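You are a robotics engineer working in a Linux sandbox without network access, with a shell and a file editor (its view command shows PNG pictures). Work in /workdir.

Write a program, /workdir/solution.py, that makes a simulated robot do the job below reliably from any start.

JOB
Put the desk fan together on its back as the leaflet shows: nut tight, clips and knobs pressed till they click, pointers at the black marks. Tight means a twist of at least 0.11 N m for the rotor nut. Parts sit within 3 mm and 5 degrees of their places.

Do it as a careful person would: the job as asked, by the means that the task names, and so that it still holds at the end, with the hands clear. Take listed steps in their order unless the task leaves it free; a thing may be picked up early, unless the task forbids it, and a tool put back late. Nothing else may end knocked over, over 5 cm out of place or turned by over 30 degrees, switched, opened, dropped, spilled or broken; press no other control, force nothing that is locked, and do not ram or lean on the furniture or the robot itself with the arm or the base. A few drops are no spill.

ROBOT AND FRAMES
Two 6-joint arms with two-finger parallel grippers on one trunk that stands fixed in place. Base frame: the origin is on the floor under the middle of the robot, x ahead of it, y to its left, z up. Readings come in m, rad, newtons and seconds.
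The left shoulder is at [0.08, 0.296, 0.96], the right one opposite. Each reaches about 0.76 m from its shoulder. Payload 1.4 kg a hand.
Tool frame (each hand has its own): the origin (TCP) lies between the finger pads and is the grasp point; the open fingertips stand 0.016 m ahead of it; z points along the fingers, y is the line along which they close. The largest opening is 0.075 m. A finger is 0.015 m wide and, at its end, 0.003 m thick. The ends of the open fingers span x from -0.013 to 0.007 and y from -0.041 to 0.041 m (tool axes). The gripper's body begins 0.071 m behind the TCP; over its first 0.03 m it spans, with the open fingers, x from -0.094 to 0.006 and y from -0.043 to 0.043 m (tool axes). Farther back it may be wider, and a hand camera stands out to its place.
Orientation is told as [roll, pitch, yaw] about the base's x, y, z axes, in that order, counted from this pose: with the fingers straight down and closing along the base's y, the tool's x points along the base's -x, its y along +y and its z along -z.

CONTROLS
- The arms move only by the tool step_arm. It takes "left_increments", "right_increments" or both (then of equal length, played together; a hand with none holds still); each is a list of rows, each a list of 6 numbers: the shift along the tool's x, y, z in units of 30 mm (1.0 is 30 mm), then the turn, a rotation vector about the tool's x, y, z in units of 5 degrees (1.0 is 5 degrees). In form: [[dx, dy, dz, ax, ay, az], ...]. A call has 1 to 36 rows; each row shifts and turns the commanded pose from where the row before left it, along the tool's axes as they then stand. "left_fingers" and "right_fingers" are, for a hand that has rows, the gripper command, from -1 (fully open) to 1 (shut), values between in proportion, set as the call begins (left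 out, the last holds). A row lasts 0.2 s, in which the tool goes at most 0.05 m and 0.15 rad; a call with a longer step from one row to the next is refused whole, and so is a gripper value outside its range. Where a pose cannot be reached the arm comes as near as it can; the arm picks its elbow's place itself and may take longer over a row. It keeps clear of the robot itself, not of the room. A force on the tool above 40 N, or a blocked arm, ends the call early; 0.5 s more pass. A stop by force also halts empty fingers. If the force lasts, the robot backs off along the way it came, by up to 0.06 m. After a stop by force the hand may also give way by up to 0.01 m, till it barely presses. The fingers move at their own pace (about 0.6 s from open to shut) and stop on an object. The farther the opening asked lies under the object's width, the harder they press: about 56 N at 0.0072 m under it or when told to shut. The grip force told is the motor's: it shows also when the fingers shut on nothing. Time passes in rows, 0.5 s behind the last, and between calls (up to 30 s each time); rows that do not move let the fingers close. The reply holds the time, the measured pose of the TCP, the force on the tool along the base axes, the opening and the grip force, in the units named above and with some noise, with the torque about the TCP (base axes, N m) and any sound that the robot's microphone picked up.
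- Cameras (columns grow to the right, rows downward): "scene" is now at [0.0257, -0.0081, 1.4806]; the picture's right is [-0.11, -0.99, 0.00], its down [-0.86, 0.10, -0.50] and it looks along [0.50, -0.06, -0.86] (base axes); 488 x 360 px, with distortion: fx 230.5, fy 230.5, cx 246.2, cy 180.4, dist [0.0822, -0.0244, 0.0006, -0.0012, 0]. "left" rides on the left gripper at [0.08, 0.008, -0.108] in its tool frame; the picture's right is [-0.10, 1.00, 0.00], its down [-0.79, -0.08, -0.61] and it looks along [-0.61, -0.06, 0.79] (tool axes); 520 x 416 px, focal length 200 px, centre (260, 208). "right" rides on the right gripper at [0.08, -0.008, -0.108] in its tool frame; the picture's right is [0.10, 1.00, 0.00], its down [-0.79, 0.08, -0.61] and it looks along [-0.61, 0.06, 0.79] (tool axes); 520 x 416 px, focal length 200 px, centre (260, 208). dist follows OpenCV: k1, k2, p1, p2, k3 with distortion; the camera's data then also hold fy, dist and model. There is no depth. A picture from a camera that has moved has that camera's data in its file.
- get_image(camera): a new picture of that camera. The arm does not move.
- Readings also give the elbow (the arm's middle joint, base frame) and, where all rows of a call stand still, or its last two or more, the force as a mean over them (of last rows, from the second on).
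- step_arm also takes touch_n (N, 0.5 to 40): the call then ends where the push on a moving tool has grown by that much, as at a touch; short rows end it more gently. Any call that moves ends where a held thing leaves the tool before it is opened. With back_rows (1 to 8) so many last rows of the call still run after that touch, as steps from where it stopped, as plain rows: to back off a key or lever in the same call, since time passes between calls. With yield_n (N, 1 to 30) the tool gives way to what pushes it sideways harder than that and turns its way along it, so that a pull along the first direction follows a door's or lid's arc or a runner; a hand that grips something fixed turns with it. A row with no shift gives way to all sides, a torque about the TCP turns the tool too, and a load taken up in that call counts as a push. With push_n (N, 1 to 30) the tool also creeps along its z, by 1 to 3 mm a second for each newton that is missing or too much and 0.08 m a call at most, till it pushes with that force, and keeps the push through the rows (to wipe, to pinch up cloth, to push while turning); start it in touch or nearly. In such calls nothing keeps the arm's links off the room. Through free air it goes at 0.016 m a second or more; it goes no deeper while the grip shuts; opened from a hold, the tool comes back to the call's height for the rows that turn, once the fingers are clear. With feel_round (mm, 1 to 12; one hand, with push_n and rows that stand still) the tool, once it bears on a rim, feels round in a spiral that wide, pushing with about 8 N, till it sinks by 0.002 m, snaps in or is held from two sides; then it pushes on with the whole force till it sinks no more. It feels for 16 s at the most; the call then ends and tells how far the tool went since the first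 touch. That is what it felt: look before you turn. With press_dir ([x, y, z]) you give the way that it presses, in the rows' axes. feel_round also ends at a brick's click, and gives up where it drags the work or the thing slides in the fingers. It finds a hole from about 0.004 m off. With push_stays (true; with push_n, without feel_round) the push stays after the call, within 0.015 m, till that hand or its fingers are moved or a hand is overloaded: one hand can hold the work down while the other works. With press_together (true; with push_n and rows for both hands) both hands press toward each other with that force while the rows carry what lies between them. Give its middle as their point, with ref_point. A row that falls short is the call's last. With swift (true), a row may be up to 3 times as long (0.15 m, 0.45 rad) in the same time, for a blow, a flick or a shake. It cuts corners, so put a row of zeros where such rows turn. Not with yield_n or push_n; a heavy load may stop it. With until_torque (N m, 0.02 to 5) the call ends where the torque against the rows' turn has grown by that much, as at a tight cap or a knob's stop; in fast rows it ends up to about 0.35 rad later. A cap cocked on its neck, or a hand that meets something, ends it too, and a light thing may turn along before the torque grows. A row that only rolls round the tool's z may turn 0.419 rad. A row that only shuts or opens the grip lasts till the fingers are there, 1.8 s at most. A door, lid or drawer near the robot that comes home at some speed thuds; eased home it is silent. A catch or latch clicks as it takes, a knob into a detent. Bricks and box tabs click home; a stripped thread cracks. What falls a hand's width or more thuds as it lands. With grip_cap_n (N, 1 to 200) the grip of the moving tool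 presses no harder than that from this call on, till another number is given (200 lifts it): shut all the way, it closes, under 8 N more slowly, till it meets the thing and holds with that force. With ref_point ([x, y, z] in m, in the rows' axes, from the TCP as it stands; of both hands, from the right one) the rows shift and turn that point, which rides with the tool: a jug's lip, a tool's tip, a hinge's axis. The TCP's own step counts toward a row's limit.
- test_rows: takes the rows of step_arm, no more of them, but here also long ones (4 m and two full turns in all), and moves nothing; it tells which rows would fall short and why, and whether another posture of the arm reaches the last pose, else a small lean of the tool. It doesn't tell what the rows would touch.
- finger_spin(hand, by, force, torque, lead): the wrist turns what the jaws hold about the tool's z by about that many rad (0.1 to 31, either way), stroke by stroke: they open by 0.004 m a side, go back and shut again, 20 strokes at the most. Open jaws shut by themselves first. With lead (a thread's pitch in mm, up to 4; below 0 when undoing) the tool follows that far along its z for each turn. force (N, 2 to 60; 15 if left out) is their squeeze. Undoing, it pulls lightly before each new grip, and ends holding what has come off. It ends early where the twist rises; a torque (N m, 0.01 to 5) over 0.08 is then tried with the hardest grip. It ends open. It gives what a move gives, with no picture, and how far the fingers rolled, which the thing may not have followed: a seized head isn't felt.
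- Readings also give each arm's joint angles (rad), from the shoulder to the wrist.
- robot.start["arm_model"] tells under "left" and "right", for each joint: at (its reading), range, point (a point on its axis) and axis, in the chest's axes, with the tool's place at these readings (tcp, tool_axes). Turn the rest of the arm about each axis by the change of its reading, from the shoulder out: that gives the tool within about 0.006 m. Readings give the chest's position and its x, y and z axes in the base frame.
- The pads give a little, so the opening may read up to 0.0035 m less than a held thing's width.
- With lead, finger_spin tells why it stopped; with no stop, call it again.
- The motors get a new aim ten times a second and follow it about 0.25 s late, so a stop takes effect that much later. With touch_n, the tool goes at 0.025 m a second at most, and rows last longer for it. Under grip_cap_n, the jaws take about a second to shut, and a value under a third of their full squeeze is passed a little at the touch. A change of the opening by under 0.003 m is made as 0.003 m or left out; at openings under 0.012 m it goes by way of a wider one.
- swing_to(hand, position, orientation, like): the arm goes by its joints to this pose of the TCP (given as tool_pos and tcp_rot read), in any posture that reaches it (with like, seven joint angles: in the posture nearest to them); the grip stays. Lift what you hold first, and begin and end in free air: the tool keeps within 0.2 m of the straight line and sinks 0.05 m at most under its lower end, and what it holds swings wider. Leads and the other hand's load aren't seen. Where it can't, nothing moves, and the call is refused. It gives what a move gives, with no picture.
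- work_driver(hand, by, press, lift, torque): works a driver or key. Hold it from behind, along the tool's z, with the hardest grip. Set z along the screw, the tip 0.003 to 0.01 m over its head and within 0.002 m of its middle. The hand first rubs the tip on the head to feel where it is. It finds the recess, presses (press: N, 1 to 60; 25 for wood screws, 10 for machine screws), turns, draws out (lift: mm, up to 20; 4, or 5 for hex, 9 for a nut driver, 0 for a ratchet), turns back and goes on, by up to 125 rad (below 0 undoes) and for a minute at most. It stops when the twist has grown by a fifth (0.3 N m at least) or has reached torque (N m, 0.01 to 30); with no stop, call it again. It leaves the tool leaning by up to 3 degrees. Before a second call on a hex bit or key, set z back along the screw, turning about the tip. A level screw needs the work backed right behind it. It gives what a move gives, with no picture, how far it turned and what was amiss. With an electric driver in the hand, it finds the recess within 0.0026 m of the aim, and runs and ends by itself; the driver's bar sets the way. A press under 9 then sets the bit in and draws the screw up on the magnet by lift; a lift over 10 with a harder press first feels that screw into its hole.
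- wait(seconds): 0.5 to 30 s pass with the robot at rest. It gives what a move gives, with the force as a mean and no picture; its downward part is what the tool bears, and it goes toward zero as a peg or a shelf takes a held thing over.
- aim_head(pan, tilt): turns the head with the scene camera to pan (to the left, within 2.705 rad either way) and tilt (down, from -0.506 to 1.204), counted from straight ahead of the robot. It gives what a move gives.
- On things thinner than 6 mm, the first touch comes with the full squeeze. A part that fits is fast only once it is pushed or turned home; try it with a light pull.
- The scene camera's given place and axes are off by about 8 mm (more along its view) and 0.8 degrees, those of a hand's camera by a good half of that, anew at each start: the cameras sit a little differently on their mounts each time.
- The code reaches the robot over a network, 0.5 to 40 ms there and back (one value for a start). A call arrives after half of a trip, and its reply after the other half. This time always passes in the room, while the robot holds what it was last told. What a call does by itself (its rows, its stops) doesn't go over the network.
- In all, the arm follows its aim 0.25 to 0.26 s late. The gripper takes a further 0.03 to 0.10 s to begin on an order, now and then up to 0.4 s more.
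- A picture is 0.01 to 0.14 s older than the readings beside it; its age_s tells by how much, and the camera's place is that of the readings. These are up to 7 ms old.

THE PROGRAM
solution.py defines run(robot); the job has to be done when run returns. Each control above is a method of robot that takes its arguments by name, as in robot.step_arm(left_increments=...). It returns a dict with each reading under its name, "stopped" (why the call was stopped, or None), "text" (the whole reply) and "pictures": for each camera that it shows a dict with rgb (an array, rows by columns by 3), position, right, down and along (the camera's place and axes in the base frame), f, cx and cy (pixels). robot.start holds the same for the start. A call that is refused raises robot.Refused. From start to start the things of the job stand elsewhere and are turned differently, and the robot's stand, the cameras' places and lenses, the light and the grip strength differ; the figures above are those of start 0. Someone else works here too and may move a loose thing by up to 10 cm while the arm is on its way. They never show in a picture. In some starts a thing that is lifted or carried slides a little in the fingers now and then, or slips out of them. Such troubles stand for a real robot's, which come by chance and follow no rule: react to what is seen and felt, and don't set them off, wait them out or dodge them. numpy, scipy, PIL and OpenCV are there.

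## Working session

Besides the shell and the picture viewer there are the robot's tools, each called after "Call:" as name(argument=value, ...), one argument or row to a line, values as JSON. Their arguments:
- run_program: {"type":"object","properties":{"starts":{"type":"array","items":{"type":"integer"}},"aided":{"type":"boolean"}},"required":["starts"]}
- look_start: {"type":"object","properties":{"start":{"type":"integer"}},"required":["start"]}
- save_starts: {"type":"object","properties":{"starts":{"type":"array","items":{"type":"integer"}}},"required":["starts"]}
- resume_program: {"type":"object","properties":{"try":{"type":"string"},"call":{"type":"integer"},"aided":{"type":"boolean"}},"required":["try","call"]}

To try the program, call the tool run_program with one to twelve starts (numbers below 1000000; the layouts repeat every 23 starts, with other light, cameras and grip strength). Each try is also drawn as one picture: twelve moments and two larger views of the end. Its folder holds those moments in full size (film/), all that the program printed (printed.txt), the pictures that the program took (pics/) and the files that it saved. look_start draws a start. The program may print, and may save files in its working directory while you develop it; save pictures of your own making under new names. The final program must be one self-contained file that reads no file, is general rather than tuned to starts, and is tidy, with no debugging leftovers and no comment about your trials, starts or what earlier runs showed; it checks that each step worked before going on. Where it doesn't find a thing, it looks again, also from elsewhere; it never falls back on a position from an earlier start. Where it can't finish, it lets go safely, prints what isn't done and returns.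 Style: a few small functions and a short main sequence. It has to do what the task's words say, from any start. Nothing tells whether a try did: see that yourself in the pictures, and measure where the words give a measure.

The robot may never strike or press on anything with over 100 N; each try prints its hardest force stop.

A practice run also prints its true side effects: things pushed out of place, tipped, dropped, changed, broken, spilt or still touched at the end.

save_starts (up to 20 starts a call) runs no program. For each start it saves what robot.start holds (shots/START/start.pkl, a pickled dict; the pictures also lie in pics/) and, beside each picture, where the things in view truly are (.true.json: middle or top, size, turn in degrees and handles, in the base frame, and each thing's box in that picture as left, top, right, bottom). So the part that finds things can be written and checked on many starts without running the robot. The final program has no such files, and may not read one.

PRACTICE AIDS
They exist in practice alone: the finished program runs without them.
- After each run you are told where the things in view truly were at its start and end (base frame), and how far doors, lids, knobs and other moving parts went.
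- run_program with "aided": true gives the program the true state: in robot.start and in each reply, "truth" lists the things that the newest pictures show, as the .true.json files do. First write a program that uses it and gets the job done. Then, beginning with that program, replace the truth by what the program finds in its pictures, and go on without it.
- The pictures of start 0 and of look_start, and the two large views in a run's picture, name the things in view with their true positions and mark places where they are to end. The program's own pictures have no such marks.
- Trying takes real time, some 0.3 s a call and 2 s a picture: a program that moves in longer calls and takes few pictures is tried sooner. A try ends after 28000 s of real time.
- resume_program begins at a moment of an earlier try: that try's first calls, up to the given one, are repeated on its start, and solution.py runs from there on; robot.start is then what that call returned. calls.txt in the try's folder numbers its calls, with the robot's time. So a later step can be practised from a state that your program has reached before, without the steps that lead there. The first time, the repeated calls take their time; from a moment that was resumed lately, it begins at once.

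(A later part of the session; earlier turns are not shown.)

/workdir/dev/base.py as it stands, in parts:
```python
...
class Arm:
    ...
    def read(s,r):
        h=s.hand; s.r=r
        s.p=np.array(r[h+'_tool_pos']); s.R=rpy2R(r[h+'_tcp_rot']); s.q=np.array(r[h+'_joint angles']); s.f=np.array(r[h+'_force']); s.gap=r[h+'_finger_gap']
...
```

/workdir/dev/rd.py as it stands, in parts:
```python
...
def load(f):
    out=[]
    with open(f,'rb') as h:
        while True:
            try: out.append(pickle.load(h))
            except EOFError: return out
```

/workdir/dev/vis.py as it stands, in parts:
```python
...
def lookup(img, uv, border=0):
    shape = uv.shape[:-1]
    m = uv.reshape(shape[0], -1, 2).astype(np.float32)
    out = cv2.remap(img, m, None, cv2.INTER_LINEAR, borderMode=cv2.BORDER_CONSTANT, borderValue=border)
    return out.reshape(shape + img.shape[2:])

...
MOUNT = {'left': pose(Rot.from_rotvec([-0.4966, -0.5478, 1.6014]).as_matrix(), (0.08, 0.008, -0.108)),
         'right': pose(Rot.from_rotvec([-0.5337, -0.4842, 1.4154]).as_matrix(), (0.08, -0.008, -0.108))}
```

```bash
cd /workdir && cat src/a_math.py src/d_arm.py && cat dev/vis.py
```

```text
import cv2
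import numpy as np
from numpy.linalg import inv, norm
from scipy.spatial.transform import Rotation

UP = np.array([0.0, 0.0, 1.0])
DOWN = np.diag([-1.0, 1.0, -1.0])


def pose(R=None, p=(0, 0, 0)):
    T = np.eye(4)
    if R is not None:
        T[:3, :3] = R
    T[:3, 3] = p
    return T


def turn(vector):
    return cv2.Rodrigues(np.asarray(vector, float))[0]


def angle(R):
    return Rotation.from_matrix(R[:3, :3]).as_rotvec()


def upright(p, yaw=0.0):
    return pose(turn(yaw * UP), p)


def shift(p):
    return pose(None, p)


def nudge(x):
    return pose(turn(x[3:]), x[:3])


def twist(T):
    return np.r_[T[:3, 3], angle(T)]


def apply(T, P):
    return np.asarray(P) @ T[:3, :3].T + T[:3, 3]


def gap_to(A, B):
    """Shift and turn from pose A to pose B, in the base's axes."""
    return np.r_[B[:3, 3] - A[:3, 3], angle(B[:3, :3] @ A[:3, :3].T)]


def moved(T, x):
    return pose(turn(x[3:]) @ T[:3, :3], T[:3, 3] + x[:3])


def yaw_of(T):
    return np.arctan2(T[1, 0], T[0, 0])


def wrap(a, period=2 * np.pi):
    return (a + period / 2) % period - period / 2


def attitude(heading, tilt):
    """Fingers leaning forward by tilt along the heading, closing level."""
    return turn(heading * UP) @ turn([0, -tilt, 0]) @ DOWN


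JOINTS = [0, 1, 3, 4, 5, 6]
FRICTION = np.array([0.005, 0.016, 0.008, 0.008, 0.007, 0.008])


class Trouble(Exception):
    """A step went wrong."""


class Arm:
    def __init__(self, robot, side):
        model = robot.start["arm_model"][side]
        self.robot, self.side = robot, side
        self.at = np.array(model["at"])[JOINTS]
        self.points = np.array(model["point"])[JOINTS] + robot.start["chest position"]
        self.axes = np.array(model["axis"])[JOINTS]
        self.axes /= norm(self.axes, axis=1, keepdims=True)
        self.tool = pose(turn(angle(np.array(model["tool_axes"]).T)), np.add(model["tcp"], robot.start["chest position"]))
        self.low, self.high = (np.array(model["range"])[JOINTS] + [0.05, -0.05]).T
        self.low[2] = 0.42
        self.offset = np.array([0.0, 0.03, -0.035, 0.04, 0.0, 0.0])
        self.read(robot.start)
        self.command = self.q.copy()

    def fk(self, q, jacobian=False):
        T, axes, points = np.eye(4), [], []
        for axis, point, a in zip(self.axes, self.points, q - self.at):
            axes.append(T[:3, :3] @ axis)
            points.append(apply(T, point))
            R = turn(axis * a)
            T = T @ pose(R, point - R @ point)
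        T = T @ self.tool
        if jacobian:
            return T, np.c_[np.cross(axes, T[:3, 3] - np.array(points)), axes].T
        return T

    def ik(self, T, q):
        """Joint angles of the tool pose T near q, or None."""
        for _ in range(25):
            now, J = self.fk(q, True)
            error = gap_to(now, T)
            if norm(error) < 1e-5:
                return q
            step = np.linalg.solve(J.T @ J + 1e-5 * np.eye(6), J.T @ error)
            q = q + step / max(1, np.abs(step).max() / 0.4)
            q[2] = max(q[2], 0.3)
        return None

    def solve(self, T, margin=0.0):
        """Joint readings at which the tool truly has pose T, or None if out of range."""
        bearing = self.bearing(T[:3, 3])
        spin = wrap(np.arctan2(-T[0, 1], T[1, 1]) - bearing)
        q = self.ik(T, np.array([bearing * self.axes[0, 2], 0.8, 0, 1.1, 1.57, spin * self.axes[5, 2].round()]) + [0, 0, 1, 0, 0, 0])
        if q is None:
            return None
        q = q - self.offset
        return q if np.all(q > self.low + margin) and np.all(q < self.high - margin) else None

    def bearing(self, p):
        return np.arctan2(p[1] - self.points[0, 1], p[0] - self.points[0, 0])

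    def read(self, reply):
        side = self.side
        self.reply = reply
        self.told = pose(Rotation.from_euler("xyz", reply[side + "_tcp_rot"]).as_matrix() @ DOWN, reply[side + "_tool_pos"])
        self.q = np.array(reply[side + "_joint angles"])[JOINTS]
        self.gap = reply[side + "_finger_gap"]
        self.force = np.array(reply[side + "_force"])
        self.moment = np.array(reply[side + "_moment"])

    @property
    def pose(self):
        return self.fk(self.q + self.offset)

    def step(self, rows, fingers=None, **options):
        options[self.side + "_increments"] = np.round(rows, 5).tolist()
        if fingers is not None:
            options[self.side + "_fingers"] = float(fingers)
        self.read(self.robot.step_arm(**options))
        return self.reply

    def follow(self, path, fingers=None, **options):
        """Command a list of joint angles, a row each."""
        poses = [self.fk(q) for q in [self.command] + list(path)]
        rows = [twist(inv(a) @ b) / np.repeat([0.03, np.radians(5)], 3) for a, b in zip(poses, poses[1:])]
        for i in range(0, len(rows), 36):
            self.step(rows[i:i + 36], fingers, **options)
        self.command = np.array(path[-1])
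        return self.reply

    def glide(self, goal, pace=0.035):
        """Joint path from the command to the goal readings."""
        span = gap_to(self.fk(self.command), self.fk(goal))
        count = int(max(norm(span[:3]) / pace, np.abs(goal - self.command).max() / (pace * 3.2), norm(span[3:]) / 0.11)) + 1
        start, path, q = self.fk(self.command), [], self.command
        for t in np.arange(1, count + 1) / count:
            q = self.ik(moved(start, span * t), q)
            if q is None or np.any(q < self.low - 0.04) or np.any(q > self.high + 0.04):
                return [self.command + (goal - self.command) * t for t in np.arange(1, 2 * count + 1) / (2 * count)]
            path.append(q)
        if np.abs(path[-1] - goal).max() > 0.01:
            return [self.command + (goal - self.command) * t for t in np.arange(1, 2 * count + 1) / (2 * count)]
        return path

    def move(self, T, fingers=None, pace=0.035, **options):
        goal = self.solve(T)
        if goal is None:
            raise Trouble(f"the {self.side} hand can't reach {T[:3, 3].round(3)}")
        way = goal - self.q
        return self.follow(self.glide(goal + FRICTION * np.clip(way / 0.004, -1, 1), pace), fingers, **options)
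UP = np.array([0.0, 0.0, 1.0])
def pose(R=None, p=(0, 0, 0)):
    T = np.eye(4)
    if R is not None: T[:3, :3] = R
    T[:3, 3] = p
    return T
def rotz(a): return Rot.from_rotvec([0, 0, a]).as_matrix()
def apply(T, P): return np.asarray(P) @ T[:3, :3].T + T[:3, 3]
def nudge(x): return pose(Rot.from_rotvec(x[3:]).as_matrix(), x[:3])
def twist(T): return np.r_[T[:3, 3], Rot.from_matrix(T[:3, :3]).as_rotvec()]
inv = np.linalg.inv

def chroma(img):
    a = np.log(cv2.GaussianBlur(img, (0, 0), 1.0).clip(1))
    return a[..., 0] - a[..., 1], a[..., 2] - a[..., 1], a[..., 1]
def white_balance(rgb):
    u, v, y = chroma(rgb.astype(np.float32))
    ok = y > np.log(55)
    H = np.histogram2d(u[ok], v[ok], 140, [[-0.7, 0.7]] * 2)[0].astype(np.float32)
    H = np.log(cv2.GaussianBlur(H, (0, 0), 2.0) + 0.5)
    S = H + np.roll(H, (-9, 19), (0, 1)) + np.roll(H, (28, 13), (0, 1))
    i, j = np.unravel_index(S.argmax(), S.shape)
    return np.exp([0.695 - i / 100, 0, 0.695 - j / 100]).astype(np.float32)

class View:
    def __init__(s, pic, gains=None):
        s.gains = white_balance(pic['rgb']) if gains is None else gains
        s.img = pic['rgb'].astype(np.float32) * s.gains
        s.f = np.array([pic['f'], pic.get('fy', pic['f'])]); s.c = np.array([pic['cx'], pic['cy']]) - 0.5
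        s.told = pose(Rot.from_matrix(np.array([pic['right'], pic['down'], pic['along']]).T).as_matrix(), pic['position'])
        s.free = np.ones(s.img.shape[:2], np.float32)
    def project(s, X): return X[..., :2] / np.maximum(X[..., 2:], 1e-3) * s.f + s.c
def lookup(img, uv, border=0):
    shape = uv.shape[:-1]
    m = uv.reshape(shape[0], -1, 2).astype(np.float32)
    out = cv2.remap(img, m, None, cv2.INTER_LINEAR, borderMode=cv2.BORDER_CONSTANT, borderValue=border)
    return out.reshape(shape + img.shape[2:])

MINT = np.array([-0.7, 1.0, -0.3]); LIGHT = np.array([0.3, 0.4, 0.3])
def circle(c, r, n):
    a = (np.arange(n) + 0.5) * 2 * np.pi / n
    N = np.c_[np.cos(a), np.sin(a), 0 * a]
    return np.asarray(c) + r * N, N
def edge(P, N, w, ridge=False, T=None):
    "points, outward direction, tangent, colour weight (inside minus outside), ridge flag"
    T = np.cross(UP, N) if T is None else T
    return np.c_[P, N, T, np.tile(w, (len(P), 1)), np.full(len(P), ridge)]
def silhouette(P, N, profile, eye, w):
    "outline of an upright prism; profile = [(inset, z)]"
    Q = np.stack([P - N * a + UP * z for a, z in profile], 1)
    d = Q - eye
    out = np.einsum('ijk,ik->ij', d, N)
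    k = np.arctan2(out, -d[..., 2]).argmax(1)
    return edge(Q[np.arange(len(P)), k], N, w)
def flanks(c, r, z0, z1, eye, w, n=3):
    d = eye[:2] - np.asarray(c)[:2]; L = max(np.hypot(*d), r * 1.01)
    out = []
    for sg in (1, -1):
        a = np.arctan2(d[1], d[0]) + sg * np.arccos(r / L)
        N = np.tile([np.cos(a), np.sin(a), 0], (n, 1))
        z = z0 + (z1 - z0) * (np.arange(n) + 0.5) / n
        out.append(edge(np.r_[c[:2], 0] + r * N + z[:, None] * UP, N, w, T=np.tile(UP, (n, 1))))
    return np.vstack(out)
def peg(c, r, z0, z1, eye, w, n=12, m=3):
    P, N = circle((c[0], c[1], 0), r, n)
    return np.vstack([silhouette(P, N, [(0, z0), (0, z1)], eye, w), flanks(c, r, z0, z1, eye, w, m)])
def rounded_box(x0, x1, y0, y1, r, n=24):
    P, N = [], []
    cs = np.array([[x1 - r, y1 - r, 0], [x0 + r, y1 - r, 0], [x0 + r, y0 + r, 0], [x1 - r, y0 + r, 0]])
    for i in range(4):
        for a in (i + (np.arange(4) + 0.5) / 4) * np.pi / 2:
            N.append([np.cos(a), np.sin(a), 0]); P.append(cs[i] + r * np.array(N[-1]))
        a = (i + 1) * np.pi / 2
        for t in (np.arange(n) + 0.5) / n:
            N.append([np.cos(a), np.sin(a), 0]); P.append(cs[i] * (1 - t) + cs[(i + 1) % 4] * t + r * np.array(N[-1]))
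    return np.array(P), np.array(N)

def measure(view, T, E, reach):
    X = apply(T, E[:, :3]); uv = view.project(X)
    t = view.project(X + 1e-4 * E[:, 6:9] @ T[:3, :3].T) - uv
    o = view.project(X + 1e-4 * E[:, 3:6] @ T[:3, :3].T) - uv
    t /= np.linalg.norm(t, axis=1, keepdims=True) + 1e-12
    n = np.c_[t[:, 1], -t[:, 0]]; n *= np.where((n * o).sum(1) < 0, -1, 1)[:, None]
    s = np.arange(-reach - 3, reach + 3.01, 0.5)
    pts = uv[:, None] + s[:, None] * n[:, None]
    prof = sum(lookup(view.img, pts + k * t[:, None]) for k in (-1, 0, 1)) / 3
    f = np.einsum('ijk,ik->ij', prof, E[:, 9:12])
    x = np.arange(-6, 7) / 2.0
    g = np.exp(-x * x / 1.6); step = -x * g / np.abs(x * g).sum() * 2
    g = np.exp(-x * x / 2.4); line = g * (1 - x * x / 1.2); line -= line.mean(); line /= line.clip(0).sum()
    W = np.lib.stride_tricks.sliding_window_view(f, 13, axis=1)
    r = np.where(E[:, 12:13] > 0, W @ line, W @ step)
    clear = np.lib.stride_tricks.sliding_window_view(lookup(view.free, pts), 13, axis=1).min(2) > 0.99
    s = s[6:-6]
    k = (r * clear * np.exp(-0.5 * (s / reach) ** 2)).argmax(1).clip(1, len(s) - 2); i = np.arange(len(E))
    a, b, c = r[i, k - 1], r[i, k], r[i, k + 1]
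    d = s[k] + 0.5 * ((a - c) / np.minimum(2 * (a - 2 * b + c), -1e-6)).clip(-1, 1)
    seen = (X[:, 2] > 0.02) & clear[:, len(s) // 2]
    good = seen & clear[i, k] & (b > 4) & (b >= a - 0.1 * b) & (b >= c - 0.1 * b)
    return uv + d[:, None] * n, n, good, seen, b

def fit(view, T, model, sigma, reaches=(10, 6, 3, 2), prior=None):
    "refine T (thing -> camera); sigma: prior spread of the twist in the thing's frame"
    prior = T if prior is None else prior
    info = np.diag(1 / np.asarray(sigma, float) ** 2)
    for reach in reaches:
        E = model(inv(T)[:3, 3])
        uv, n, good, seen, b = measure(view, T, E, reach)
        P, uv, n = E[good, :3], uv[good], n[good]
        w0 = np.minimum(b[good] / 12, 1) ** 2
        for it in range(6):
            X = apply(T, P); res = ((view.project(X) - uv) * n).sum(1)
            g = np.c_[n * view.f, -(n * view.f * X[:, :2]).sum(1) / X[:, 2]] / X[:, 2:] @ T[:3, :3]
            J = np.c_[g, np.cross(P, g)]
            c = max(0.5, reach / 2 * 0.7 ** it)
            w = w0 / (1 + (res / c) ** 2) ** 2 / max(c, 0.7) ** 2
            H = J.T @ (J * w[:, None]) + info
            T = T @ nudge(-np.linalg.solve(H, J.T @ (w * res) + info @ twist(inv(prior) @ T)))
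    inl = np.abs(res) < 1.0
    return T, dict(H=H, n=int(inl.sum()), seen=int(seen.sum()), rms=np.sqrt(np.mean(res[inl] ** 2)) if inl.any() else 9, P=P, uv=uv, nrm=n, res=res, good=good, w0=w0)
def draw(view, T, E, q=None, S=2, im=None):
    if im is None: im = cv2.resize(view.img.clip(0, 255).astype(np.uint8)[:, :, ::-1], None, fx=S, fy=S, interpolation=cv2.INTER_CUBIC)
    X = apply(T, E[:, :3]); X = X[X[:, 2] > 0.02]
    for p in view.project(X):
        if np.abs(p).max() < 2000: cv2.circle(im, tuple(np.round((p + 0.5) * S - 0.5).astype(int).tolist()), 1, (0, 0, 255), -1)
    if q:
        for p, r in zip(q['uv'], q['res']): cv2.circle(im, tuple(np.round((p + 0.5) * S - 0.5).astype(int).tolist()), 1, (255, 0, 0) if abs(r) < 1 else (0, 255, 255), -1)
    return im
MOUNT = {'left': pose(Rot.from_rotvec([-0.4966, -0.5478, 1.6014]).as_matrix(), (0.08, 0.008, -0.108)),
         'right': pose(Rot.from_rotvec([-0.5337, -0.4842, 1.4154]).as_matrix(), (0.08, -0.008, -0.108))}
```

```bash
cd /workdir && cat dev/cal1.py dev/e5.py dev/log.py dev/rd.py dev/mont.py; ls runs/008_start2 runs/008_start2/pics; cat runs/008_start2/printed.txt | head -50
```

```text
exec(open('/workdir/dev/base.py').read()); exec(open('/workdir/dev/vis.py').read())
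import sys,glob; sys.path.insert(0,'/workdir/dev')
from rd import load
np.set_printoptions(linewidth=200,suppress=True)
G=dict(top=0.068,seat=0.0876,kx=0.1225,ky=0.045,ring=0.01775,px=0.07,pr=0.0027,ph=0.0074,x0=-0.1,x1=0.15,cr=0.017,bev=0.0013,kr=0.0027,kh=0.0075,z0=0.0017)
def case_model(eye,G=G):
    z=G['top']; E=[edge(*circle((0,0,z),G['seat'],120),-MINT*0.7-LIGHT*0.3)]
    E.append(edge(*circle((G['kx'],G['ky'],z),G['ring'],28),np.array([-.3,-.4,.3]),True))
    E.append(edge(*circle((G['kx'],-G['ky'],z),G['ring'],28),-MINT*0.7,True))
    P,N=rounded_box(G['x0'],G['x1'],-.1,.1,G['cr']); b=G['bev']
    E.append(silhouette(P,N,[(0,G['z0']),(0,z-b),(b*.29,z-b*.29),(b,z)],eye,MINT))
    for a in(-1,1):
        for c in(-1,1): E.append(peg((a*G['px'],c*G['px']),G['pr'],z,z+G['ph'],eye,-MINT,8,2))
    for c in(-1,1): E.append(peg((G['kx'],c*G['ky']),G['kr'],z,z+G['kh'],eye,-MINT,8,2))
    return np.vstack(E)
def mask_fingers(v):
    y=cv2.GaussianBlur(v.img.max(2),(0,0),1.2); dark=(y<0.33*np.percentile(y[:280],90)).astype(np.uint8)
    dark=cv2.morphologyEx(dark,cv2.MORPH_OPEN,np.ones((3,3)))
    n,l=cv2.connectedComponents(dark); ids=np.unique(l[270:330,150:370]); m=np.isin(l,ids[ids>0]); m[:150]=0
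    v.free=1-cv2.dilate(m.astype(np.float32),np.ones((3,3)))
def coarse(v,T,sig,rng=np.random.default_rng(0)):
    u,w,y=chroma(v.img); mint=np.exp(-((u+.28)**2+(w+.14)**2)/2/.09**2)*2-1
    mint=(mint*v.free).astype(np.float32)
    eye=inv(T)[:3,3]; E=case_model(eye)[np.r_[0:120:2,176:288]]
    X=apply(T,E[:,:3]);uv=v.project(X)
    t=v.project(X+1e-4*E[:,6:9]@T[:3,:3].T)-uv;o=v.project(X+1e-4*E[:,3:6]@T[:3,:3].T)-uv
    t/=np.linalg.norm(t,axis=1,keepdims=True);n=np.c_[t[:,1],-t[:,0]];n*=np.sign((n*o).sum(1))[:,None]*np.sign(E[:,10:11])
    ok=X[:,2]>0.04;X=X[ok];n=n[ok]; piv=np.array([0,-0.03,0.13])
    mean=np.zeros(6);C=np.diag(np.array(sig)**2)
    for blur in (5,5,4,4,3,3,2,2,1.5,1.5):
        M=cv2.GaussianBlur(mint,(0,0),blur)
        x=rng.multivariate_normal(mean,C,500)
        Y=np.einsum('kij,nj->kni',Rot.from_rotvec(x[:,3:]).as_matrix(),X-piv)+piv+x[:,None,:3]
        p=v.project(Y); sc=(lookup(M,p-n*blur)-lookup(M,p+n*blur)).clip(0).sum(1)-0.5*((x/sig)**2).sum(1)
        b=x[np.argsort(-sc)[:30]]; C=0.7*((b-mean).T@(b-mean))/30+0.3*C*0.5; mean=b.mean(0)
    return pose(None,piv)@nudge(mean)@pose(None,-piv)@T
def views():
    for f in ['case0','case1','case2']:
        r=pickle.load(open(f'runs/003_start0/{f}.pkl','rb')); yield 's0'+f,r,0.05
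    for f in sorted(glob.glob('runs/004_start2/[lr]*.pkl')):
        if f[-6:-4] in('01','07','12'): continue
        yield 's2'+f[16:-4],pickle.load(open(f,'rb')),0.0
if __name__=='__main__':
    ims=[];out=[]
    for name,r,yc in views():
        h=list(r['pictures'])[0]; v=View(r['pictures'][h]); mask_fingers(v)
        W=pose(None,(0.57,yc,0.748)); T0=inv(v.told)@W
        t0=time.time(); T=coarse(v,T0,np.r_[[.008]*3,[.06]*3]); t1=time.time()
        T,q=fit(v,T,case_model,[.05]*3+[.3]*3)
        tool=v.told@inv(MOUNT[h]); true=W@inv(T)@inv(v.told)@tool
        print(name,v.gains.round(2),q['n'],q['seen'],q['rms'].round(2),'tcp err',((true[:3,3]-tool[:3,3])*1000).round(1),'rot(tool)',np.degrees(twist(inv(tool)@true)[3:]).round(1),round(t1-t0,2),round(time.time()-t1,2))
        ims.append(draw(v,T,case_model(inv(T)[:3,3]),q,S=1)[:290][::-1,::-1]); out.append((name,v,T))
    pickle.dump([(n,T) for n,v,T in out],open('/tmp/T.pkl','wb'))
    ims+=[ims[0]*0]*3
    cv2.imwrite('v/a.png',np.vstack([np.hstack(ims[i:i+4]) for i in range(0,24,4)]))
import pickle
np.set_printoptions(linewidth=200,suppress=True)
def AT(x,y,z,h,t): return pose(attitude(np.radians(h),np.radians(t)),(x,y,z))
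def er(A,T):
    e=gap_to(T,A.pose); return np.r_[e[:3]*1000,np.degrees(e[3:])].round(1)
def run(robot):
    robot=Logged(robot); L=Arm(robot,'left'); R=Arm(robot,'right'); rng=np.random.default_rng(1)
    R.move(AT(0.40,-0.12,0.9,0,10),fingers=1)
    for T in [AT(0.40,0.10,1.02,-90,40),AT(0.36,0.08,0.98,-90,50)]:
        L.move(T); L.step([[0]*6]*2); robot.get_image(camera='left')
    robot.get_image(camera='right')
    for f in (0.25,-0.3,-1):
        R.step([[0]*6]*5,f); print(f,R.gap); robot.get_image(camera='right')
    R.move(AT(0.35,-0.35,1.0,0,10))
    # fine positioning
    T0=AT(0.52,0.0,0.87,-33,25); L.move(AT(0.45,0.1,0.95,-40,25))
    for mode in ('ff','dither','int'):
        E=[]
        for i in range(10):
            T=moved(T0,np.r_[rng.normal(size=3)*0.004,rng.normal(size=3)*0.01]); row=[]
            for k in range(3):
                g=L.solve(T)
                if mode=='ff':
                    if k==0: L.move(T)
                    else:
                        way=g-L.q; lag=L.command-L.q
                        L.follow([np.where(np.abs(way)<0.001,L.command,np.where(way*lag>0,L.command+way*0.8,g+FRICTION*0.8*np.sign(way)))])
                elif mode=='int':
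                    L.follow([g if k==0 else L.command+(g-L.q)*0.8])
                else:
                    c=g if k==0 else L.command+(g-L.q)*0.7
                    L.follow([c+FRICTION*a for a in np.repeat([2,-1.7,1.4,-1.1,.8,-.5,0],2)])
                row.append(er(L,T))
            L.step([[0]*6]*3); row.append(er(L,T))
            E.append(row)
        print(mode,'rms',np.sqrt((np.array(E)**2).mean(0)).round(1),'mean',np.mean(E,0).round(1)[0],sep='\n')
    # grip the front wall, pull and turn
    L.move(AT(0.478,0.0,0.88,-90,25),fingers=-0.4); robot.get_image(camera='left')
    L.move(AT(0.478,0.0,0.808,-90,25),pace=0.015); robot.get_image(camera='left'); print(er(L,AT(0.478,0.0,0.808,-90,25)))
    L.step([[0]*6]*5,1); print('gap',L.gap,L.reply['left_grasp_force'])
    C=upright((0.57,0,0)); grip=inv(C)@AT(0.478,0.0,0.808,-90,25)
    for x,y,a in [(0.54,0,0),(0.51,0,0),(0.49,0,0),(0.49,0,-10),(0.49,0,0),(0.49,0,10),(0.49,0,20),(0.49,0,30),(0.49,0,40)]:
        T=upright((x,y,0),np.radians(a))@grip
        L.move(T,pace=0.01); L.step([[0]*6]*3); print(x,y,a,er(L,T),L.force,L.moment,L.gap); robot.get_image(camera='left')
    L.step([[0]*6]*4,-0.4); L.move(moved(T,np.r_[0,0,0.08,0,0,0])); L.move(AT(0.35,0.3,1.0,0,10)); robot.get_image(camera='scene')
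class Logged:
    def __init__(s,robot):
        s._r=robot; s.start=robot.start; s.Refused=robot.Refused; s._f=open('log.pkl','wb'); s.n=0
        pickle.dump(('start',{},robot.start,None),s._f)
    def __getattr__(s,name):
        f=getattr(s._r,name)
        def g(*a,**k):
            r=f(*a,**k); s.n+=1
            pickle.dump((name,k,r,getattr(s,'_tag',None)),s._f); s._f.flush(); s._tag=None
            return r
        return g
    _tag=None
import pickle
def load(f):
    out=[]
    with open(f,'rb') as h:
        while True:
            try: out.append(pickle.load(h))
            except EOFError: return out
import sys,cv2,numpy as np
# usage: mont.py out cols scale crop(x0,y0,x1,y1|-) rot(0/1) files...
out,cols,sc,crop,rot=sys.argv[1],int(sys.argv[2]),float(sys.argv[3]),sys.argv[4],int(sys.argv[5])
ims=[]
for f in sys.argv[6:]:
    im=cv2.imread(f)
    if crop!='-':
        a,b,c,d=map(int,crop.split(',')); im=im[b:d,a:c]
    if rot: im=im[::-1,::-1]
    im=cv2.resize(im,None,fx=sc,fy=sc,interpolation=cv2.INTER_CUBIC)
    cv2.putText(im,f.split('/')[-1][:-4],(3,14),0,0.5,(0,255,255),1)
    ims.append(im)
H=max(i.shape[0] for i in ims);W=max(i.shape[1] for i in ims)
ims=[cv2.copyMakeBorder(i,0,H-i.shape[0],0,W-i.shape[1],0) for i in ims]
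while len(ims)%cols: ims.append(np.zeros_like(ims[0]))
cv2.imwrite(out,np.vstack([np.hstack(ims[i:i+cols]) for i in range(0,len(ims),cols)]))
runs/008_start2:
calls.txt
film
film.png
log.pkl
pics
printed.txt
solution.py

runs/008_start2/pics:
000_left.json
000_left.png
000_right.json
000_right.png
000_scene.json
000_scene.png
005_left.json
005_left.png
008_left.json
008_left.png
009_right.json
009_right.png
012_right.json
012_right.png
014_right.json
014_right.png
016_right.json
016_right.png
165_left.json
165_left.png
168_left.json
168_left.png
172_left.json
172_left.png
175_left.json
175_left.png
178_left.json
178_left.png
182_left.json
182_left.png
185_left.json
185_left.png
188_left.json
188_left.png
191_left.json
191_left.png
195_left.json
195_left.png
198_left.json
198_left.png
202_scene.json
202_scene.png
0.25 0.028
-0.3 0.049
-1 0.075
ff
rms
[[0.8 0.8 2.6 0.3 0.3 0.2]
 [0.9 0.9 1.4 0.2 0.2 0.2]
 [1.  1.2 2.4 0.2 0.2 0.1]
 [1.1 1.1 2.4 0.2 0.2 0.1]]
mean
[ 0.2  0.1 -0.4 -0.1 -0.   0. ]
dither
rms
[[0.7 0.6 2.1 0.2 0.2 0.1]
 [0.8 0.8 2.9 0.2 0.3 0.1]
 [0.9 0.8 2.2 0.1 0.2 0.1]
 [0.8 0.8 2.  0.1 0.2 0.1]]
mean
[-0.2  0.1 -0.2 -0.   0.1  0.1]
int
rms
[[1.9 1.3 7.3 0.6 1.  0.4]
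 [1.4 1.  4.2 0.4 0.5 0.2]
 [0.9 0.7 2.1 0.2 0.3 0.1]
 [0.9 0.8 2.  0.2 0.3 0.1]]
mean
[-0.2 -0.1 -1.   0.   0.1  0. ]
[-0.4 -0.5 -0.2 -0.  -0.1 -0.2]
gap 0.0186 53.1
0.54 0 0 [-4.   3.4 -0.1  0.3  1.7  1.2] [ 1.2 -1.2  1. ] [-0.02  0.51  0.04] 0.0186
0.51 0 0 [-2.2  2.1  0.6  0.3  1.1  0.7] [ 4.3 -1.9 -0.3] [ 0.03  0.38 -0.06] 0.0186
0.49 0 0 [-2.   1.3  0.2  0.4  0.9  0.6] [ 4.3 -1.1 -0.6] [-0.01  0.37 -0.05] 0.0186
0.49 0 -10 [-6.5  0.7  0.3  0.   2.   0.9] [-2.9 -0.2 -0.3] [0.28 0.25 0.01] 0.0186
0.49 0 0 [-7.   2.6  0.9  0.1  2.   0.1] [2.5 0.2 1.2] [-0.03  0.39 -0.12] 0.0185
0.49 0 10 [-9.6  1.   0.2  0.2  2.7 -0. ] [-3.5  3.8  2.4] [-0.14  0.29 -0.05] 0.0185
0.49 0 20 [-9.9  1.5 -0.7  0.1  2.8  0.1] [-3.5  3.6  2.2] [-0.15  0.33 -0.07] 0.0185
0.49 0 30 [-8.8  1.4 -1.3 -0.2  2.8  0. ] [-3.8  4.   1.6] [-0.17  0.32 -0.01] 0.0185
0.49 0 40 [-7.9 -0.5 -1.2 -0.6  2.4  0. ] [-4.5  4.3  1.5] [-0.26  0.36 -0.05] 0.0185
```

View /workdir/start0/pics/000_scene.png

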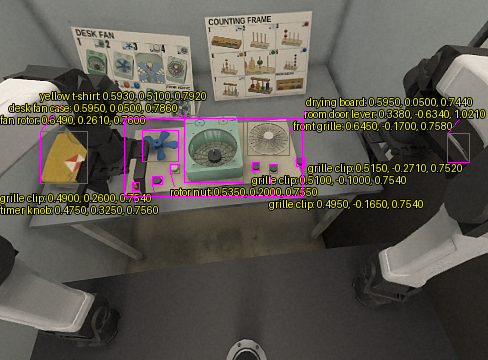

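```bash
cd /workdir && python dev/mont.py v/a.png 3 1 - 0 runs/008_start2/pics/005_left.png runs/008_start2/pics/008_left.png runs/008_start2/pics/009_right.png runs/008_start2/pics/012_right.png runs/008_start2/pics/014_right.png runs/008_start2/pics/016_right.png
```

```text
(no output)
```

View /workdir/v/a.png

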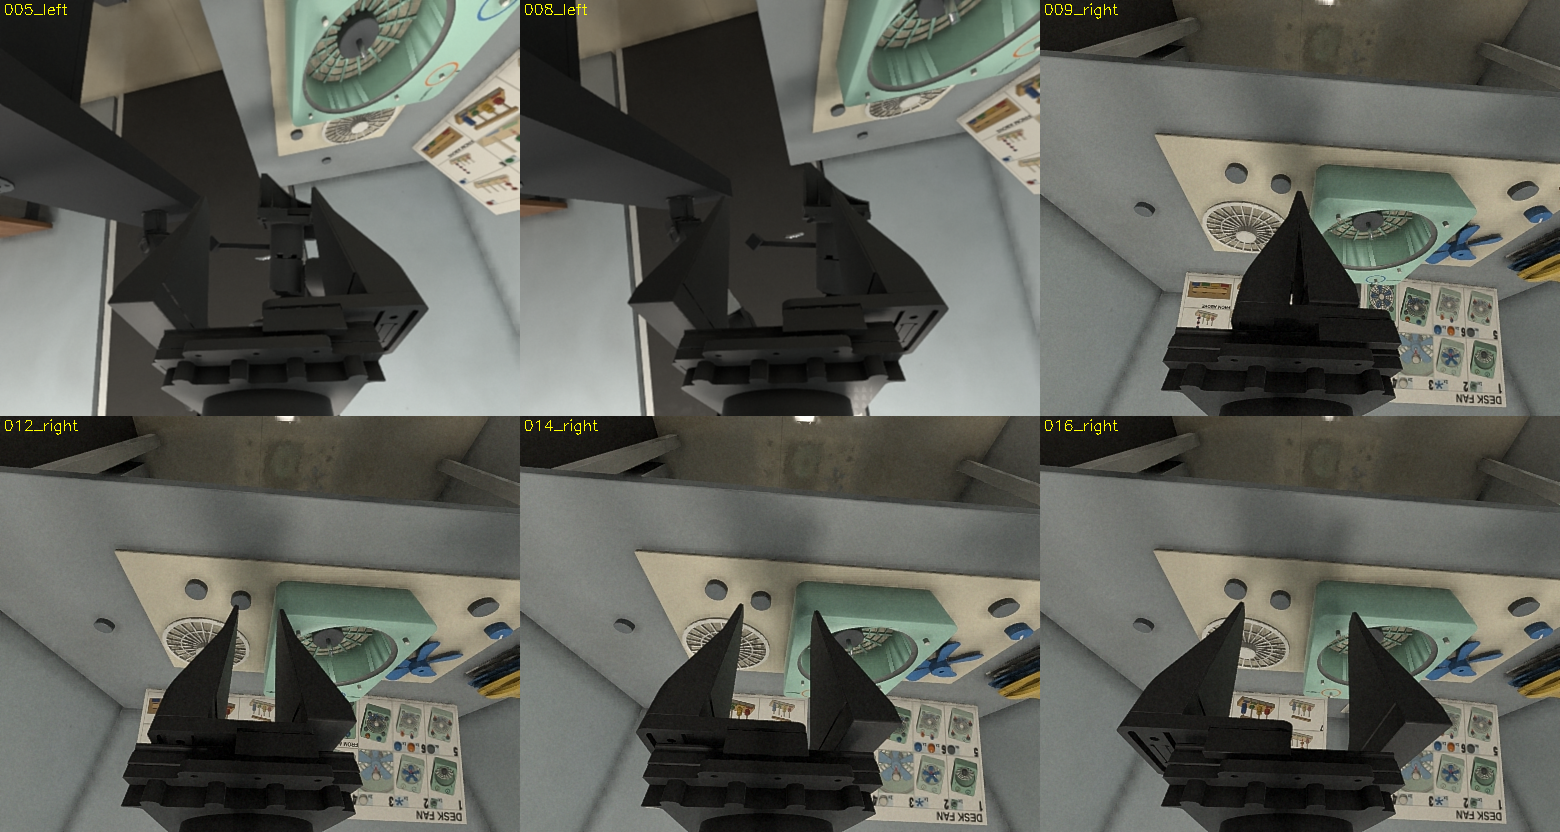

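```bash
cd /workdir && python - <<'E'
import cv2,numpy as np
ims=[]
for f,c in [('005_left',(190,160,350,320)),('008_left',(210,150,370,310)),('016_right',(160,170,360,330))]:
    im=cv2.imread(f'runs/008_start2/pics/{f}.png')[c[1]:c[3],c[0]:c[2]]
    im=(255*(im/255.)**0.5).astype(np.uint8)
    ims.append(cv2.resize(im,None,fx=3,fy=3,interpolation=cv2.INTER_CUBIC))
cv2.imwrite('v/a.png',np.hstack(ims))
E
```

```text
(no output)
```

View /workdir/v/a.png

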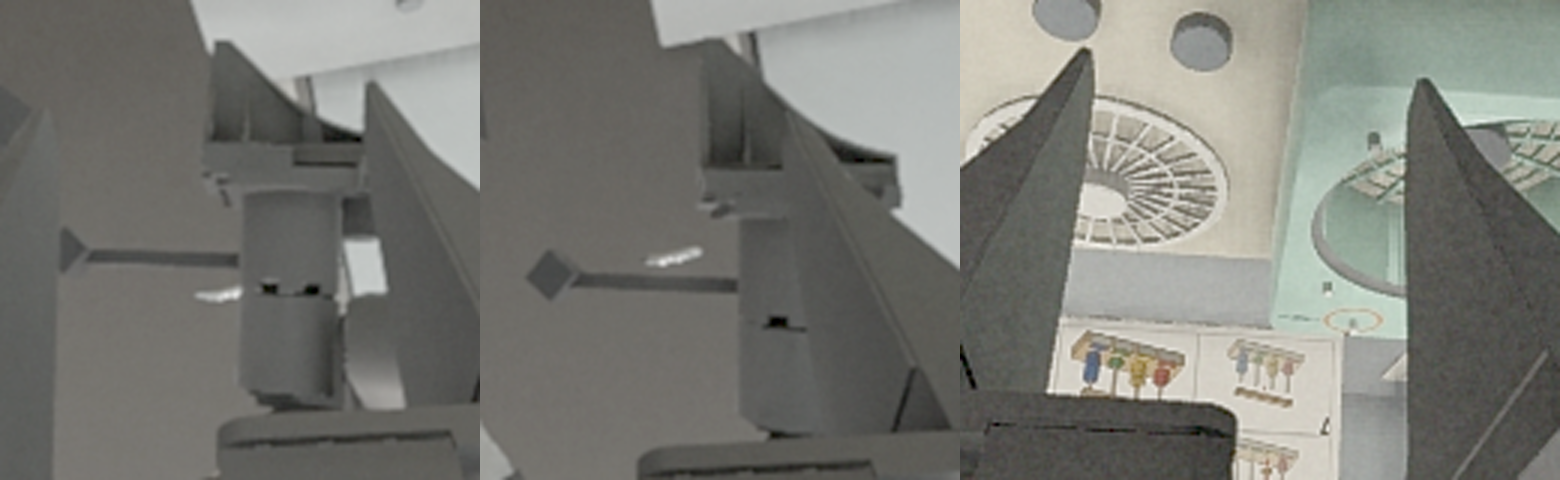

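```bash
cd /workdir && cat > dev/fing1.py <<'E'
exec(open('/workdir/dev/base.py').read()); exec(open('/workdir/dev/vis.py').read())
import sys; sys.path.insert(0,'dev')
from rd import load
np.set_printoptions(linewidth=200,suppress=True,precision=4)
L=load('runs/008_start2/log.pkl')
pics=[]; gap=None
for n,k,r,t in L:
    if 'right_finger_gap' in r: gap=r['right_finger_gap']
    if n=='get_image' and k['camera']=='right': pics.append((gap,r['pictures']['right']))
print([g for g,p in pics], pics[0][1]['f'],pics[0][1]['cx'],pics[0][1]['cy'])
M=MOUNT['right']
# rectified view: axes  u = y/rho , phi = angle about the y axis
def rect(p):
    phi=np.radians(np.arange(29,68,0.1))   # from tool z toward -x
    u=np.arange(-1.0,1.0,0.002)
    d=np.stack([-np.sin(phi)[:,None]+0*u,u+0*phi[:,None],np.cos(phi)[:,None]+0*u],-1)@M[:3,:3]
    uv=d[...,:2]/d[...,2:]*p['f']+np.array([p['cx'],p['cy']])-0.5
    return phi,u,lookup(p['rgb'].astype(np.float32),uv).mean(2)
res={}
for g,p in pics[1:]:
    phi,u,im=rect(p)
    im=cv2.GaussianBlur(im,(0,0),1)
    out=[]
    for i in range(len(phi)):
        row=im[i]; dark=row<55
        lab,n=__import__('scipy.ndimage').ndimage.label(dark)
        ctr=np.argmin(abs(u-(0.008/0.15)))
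        e=[]
        for sg in(-1,1):
            j=ctr
            while 0<j<len(u)-1 and not dark[j]: j+=sg
            a=j
            while 0<j<len(u)-1 and dark[j]: j+=sg
            b=j
            gr=np.abs(np.gradient(row))
            def sub(k):
                k=int(np.clip(k,6,len(u)-7)); w=gr[k-4:k+5]**3; return (u[k-4:k+5]*w).sum()/w.sum()
            e+= [sub(a),sub(b)]
        out.append(e)
    res[g]=np.array(out)
gs=sorted(res)
for i in range(0,len(phi),8):
    A=np.array([res[g][i] for g in gs])
    inner=A[:,2]-A[:,0]; outer=A[:,3]-A[:,1]
    s=[np.degrees(phi[i])]
    for w,m in((inner,(A[:,2]+A[:,0])/2),(outer,(A[:,3]+A[:,1])/2)):
        a,b=np.polyfit(gs,w,1); rho=1/a
        s+= [1000*(0.08-rho*np.sin(phi[i])),1000*(-0.108+rho*np.cos(phi[i])),1000*b*rho/2,1000*(m.mean()*rho-0.008),np.abs(np.polyval([a,b],gs)-w).max()*200]
    print(np.round(s,1))
E
python dev/fing1.py
```

```text
[0.0, 0.028, 0.049, 0.075] 200.5 260.0 208.0
[    29.    5232.3  -9403.   -5360.   -5182.7      0.5 -18601.   33593.5  20441.3  17630.       1.1]
[   29.8  2282.7 -3954.1 -2212.1 -2196.4     0.1  2983.9 -5178.6 -3162.8 -2638.5     0.2]
[    30.6  40875.7 -69089.7 -39211.3 -39590.       0.5  57886.  -97852.6 -56646.7 -54997.9      0.6]
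[  31.4  475.9 -756.5 -523.8 -257.5  132.1  484.4 -770.5 -535.  -262.4  131.8]
[   32.2 -4134.4  6584.4  7794.7   -36.3     0.7 -4134.4  6584.4  7794.7   -36.3     0.7]
[33.   6.   5.9  0.1 -0.8  0.7  4.8  7.8  3.  -1.2  0.3]
[33.8  1.4  9.5  0.5 -0.9  0.2  5.   4.1  3.5 -1.2  0. ]
[34.6 -3.  12.3  1.2 -0.7  0.8  4.9  0.8  4.1 -1.2  0. ]
[35.4 -2.6  8.2  0.  -1.2  0.2  5.  -2.4  4.7 -1.2  0.2]
[36.2 -5.4  8.6  0.2 -1.2  0.2  5.3 -6.   5.1 -1.3  0. ]
[37.  -6.8  7.2  0.1 -1.2  0.1  4.8 -8.2  5.8 -1.2  0.1]
[ 37.8  -8.    5.5   0.   -1.2   0.1   5.4 -11.8   6.1  -1.3   0.1]
[ 38.6 -11.6   6.8   0.9  -1.3   0.6   5.  -14.1   6.7  -1.3   0.1]
[ 39.4 -42.   40.6   7.3  -1.5   2.7 -53.1  54.1  27.6  -1.1  13.5]
[ 40.2 -16.7   6.4   1.7  -1.3   0.7   4.2 -18.3   8.4  -1.1   0.4]
[ 41.  -13.   -1.   -0.1  -1.3   0.    5.5 -22.3   8.9  -1.7   0.9]
[ 41.8 -14.6  -2.2  -0.1  -1.3   0.3   5.3 -24.5   9.7  -1.2   0.6]
[ 42.6 -18.2  -1.3   0.4  -1.2   0.1   5.7 -27.2  10.6  -1.3   0.2]
[ 43.4 -19.   -3.3   0.2  -1.3   1.    4.5 -28.2  12.1  -1.3   0.2]
[ 44.2 -18.8  -6.4  -1.   -0.3   5.9  20.8 -47.2   0.4   1.5  19.1]
[ 45.  -92.3  64.3  14.3   7.5   5.8 -66.7  38.7  35.8  19.8  26.7]
[ 45.8 -21.9  -8.9   0.3  -1.3   0.2  23.2 -52.7   2.9  -1.   10.5]
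[ 46.6 -22.5 -11.1   0.2  -1.4   0.1   5.3 -37.4  15.2  -1.4   0.1]
[ 47.4 -24.  -12.4   0.3  -1.4   0.    5.5 -39.5  15.8  -1.4   0.5]
[ 48.2 -25.3 -13.8   0.5  -1.5   0.1   5.1 -41.1  16.9  -1.4   0.3]
[ 49.  -27.3 -14.8   0.7  -1.4   0.3   5.6 -43.3  17.4  -1.4   0.2]
[ 49.8 -28.2 -16.6   0.7  -1.5   0.1   4.8 -44.4  18.6  -1.4   0.1]
[ 50.6 -29.8 -17.8   0.8  -1.4   0.    5.5 -46.8  18.9  -1.5   0. ]
[ 51.4 -31.1 -19.3   0.9  -1.5   0.2   5.2 -48.3  19.8  -1.5   0.1]
[ 52.2 -32.4 -20.9   1.   -1.4   0.    5.5 -50.2  20.4  -1.5   0. ]
[ 53.  -33.5 -22.5   1.   -1.5   0.2   5.2 -51.6  21.2  -1.5   0.3]
[ 53.8 -34.7 -24.1   1.1  -1.5   0.1   5.3 -53.3  21.9  -1.4   0.1]
[ 54.6 -35.4 -26.    1.1  -1.5   0.1   5.3 -54.9  22.4  -1.5   0. ]
[ 55.4 -37.4 -27.    1.3  -1.5   0.    5.1 -56.3  23.1  -1.3   0.3]
[ 56.2 -38.4 -28.7   1.3  -1.5   0.2   4.9 -57.7  23.8  -1.1   0.2]
[ 57.  -40.3 -29.9   1.6  -1.5   0.1   4.8 -59.1  24.3  -1.    0.2]
[ 57.8 -41.2 -31.7   1.5  -1.6   0.2   4.6 -60.5  24.6  -0.8   0.1]
[ 58.6 -43.  -32.9   1.8  -1.6   0.2   3.4 -61.2  25.8  -0.4   0.5]
[ 59.4 -44.  -34.6   1.7  -1.6   0.2   4.3 -63.2  25.   -0.6   0.1]
[  60.2  -82.1  -15.2    7.6    2.5    4.1 -480.7  213.1  299.    95.8   26.6]
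[  61.  -109.7   -2.9   11.1    6.     3.6 -945.8  460.6  486.2  263.9   18.6]
[  61.8 -180.5   31.7   16.3   19.     0.1 1558.8 -900.9 -729.  -433.2   20.3]
[ 62.6 -51.  -40.1   2.4  -1.6   0.  -14.8 -58.9  27.1  -9.4   8.4]
[ 63.4 -97.2 -19.3   4.8   0.    5.7 -98.1 -18.8  37.6 -14.8   2.3]
[ 64.2 -75.4 -32.9 -17.7   9.1  15.7 -43.6 -48.2  38.6 -14.1  43.8]
[ 65.  -81.2 -32.9 -17.7   9.2  15.2 -46.2 -49.1  39.4 -15.   41.4]
[ 65.8 -82.9 -34.8 -17.7   9.6  15.1 -46.  -51.4  38.3 -15.9  39.5]
[  66.6   -inf    inf    nan    inf    0.   371.5 -234.2 -145.2   34.7    8. ]
[ 67.4 -85.9 -39.  -17.7   9.3  15.1 -84.5 -39.5  53.5 -18.2  30. ]/workdir/dev/fing1.py:47: RuntimeWarning: divide by zero encountered in scalar divide
  a,b=np.polyfit(gs,w,1); rho=1/a
/workdir/dev/fing1.py:48: RuntimeWarning: invalid value encountered in scalar multiply
  s+= [1000*(0.08-rho*np.sin(phi[i])),1000*(-0.108+rho*np.cos(phi[i])),1000*b*rho/2,1000*(m.mean()*rho-0.008),np.abs(np.polyval([a,b],gs)-w).max()*200]
```

```bash
cd /workdir && python dev/mont.py v/a.png 4 0.75 60,130,460,380 0 $(for s in 1 4 7 12; do ls shots/$s/pics/*left.png shots/$s/pics/*right.png; done) ; ls shots/1 shots/1/pics; cat shots/1/pics/*left.json
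```

```text
shots/1:
pics
start.pkl

shots/1/pics:
000_left.json
000_left.png
000_left.true.json
000_right.json
000_right.png
000_right.true.json
000_scene.json
000_scene.png
000_scene.true.json
{"position": [0.2066, 0.1793, 1.099], "right": [0.1043, 0.9946, 0.0061], "down": [0.781, -0.0856, 0.6187], "along": [0.6158, -0.0598, -0.7856], "f": 200.5, "cx": 260.0, "cy": 208.0, "age_s": 0.091}
```

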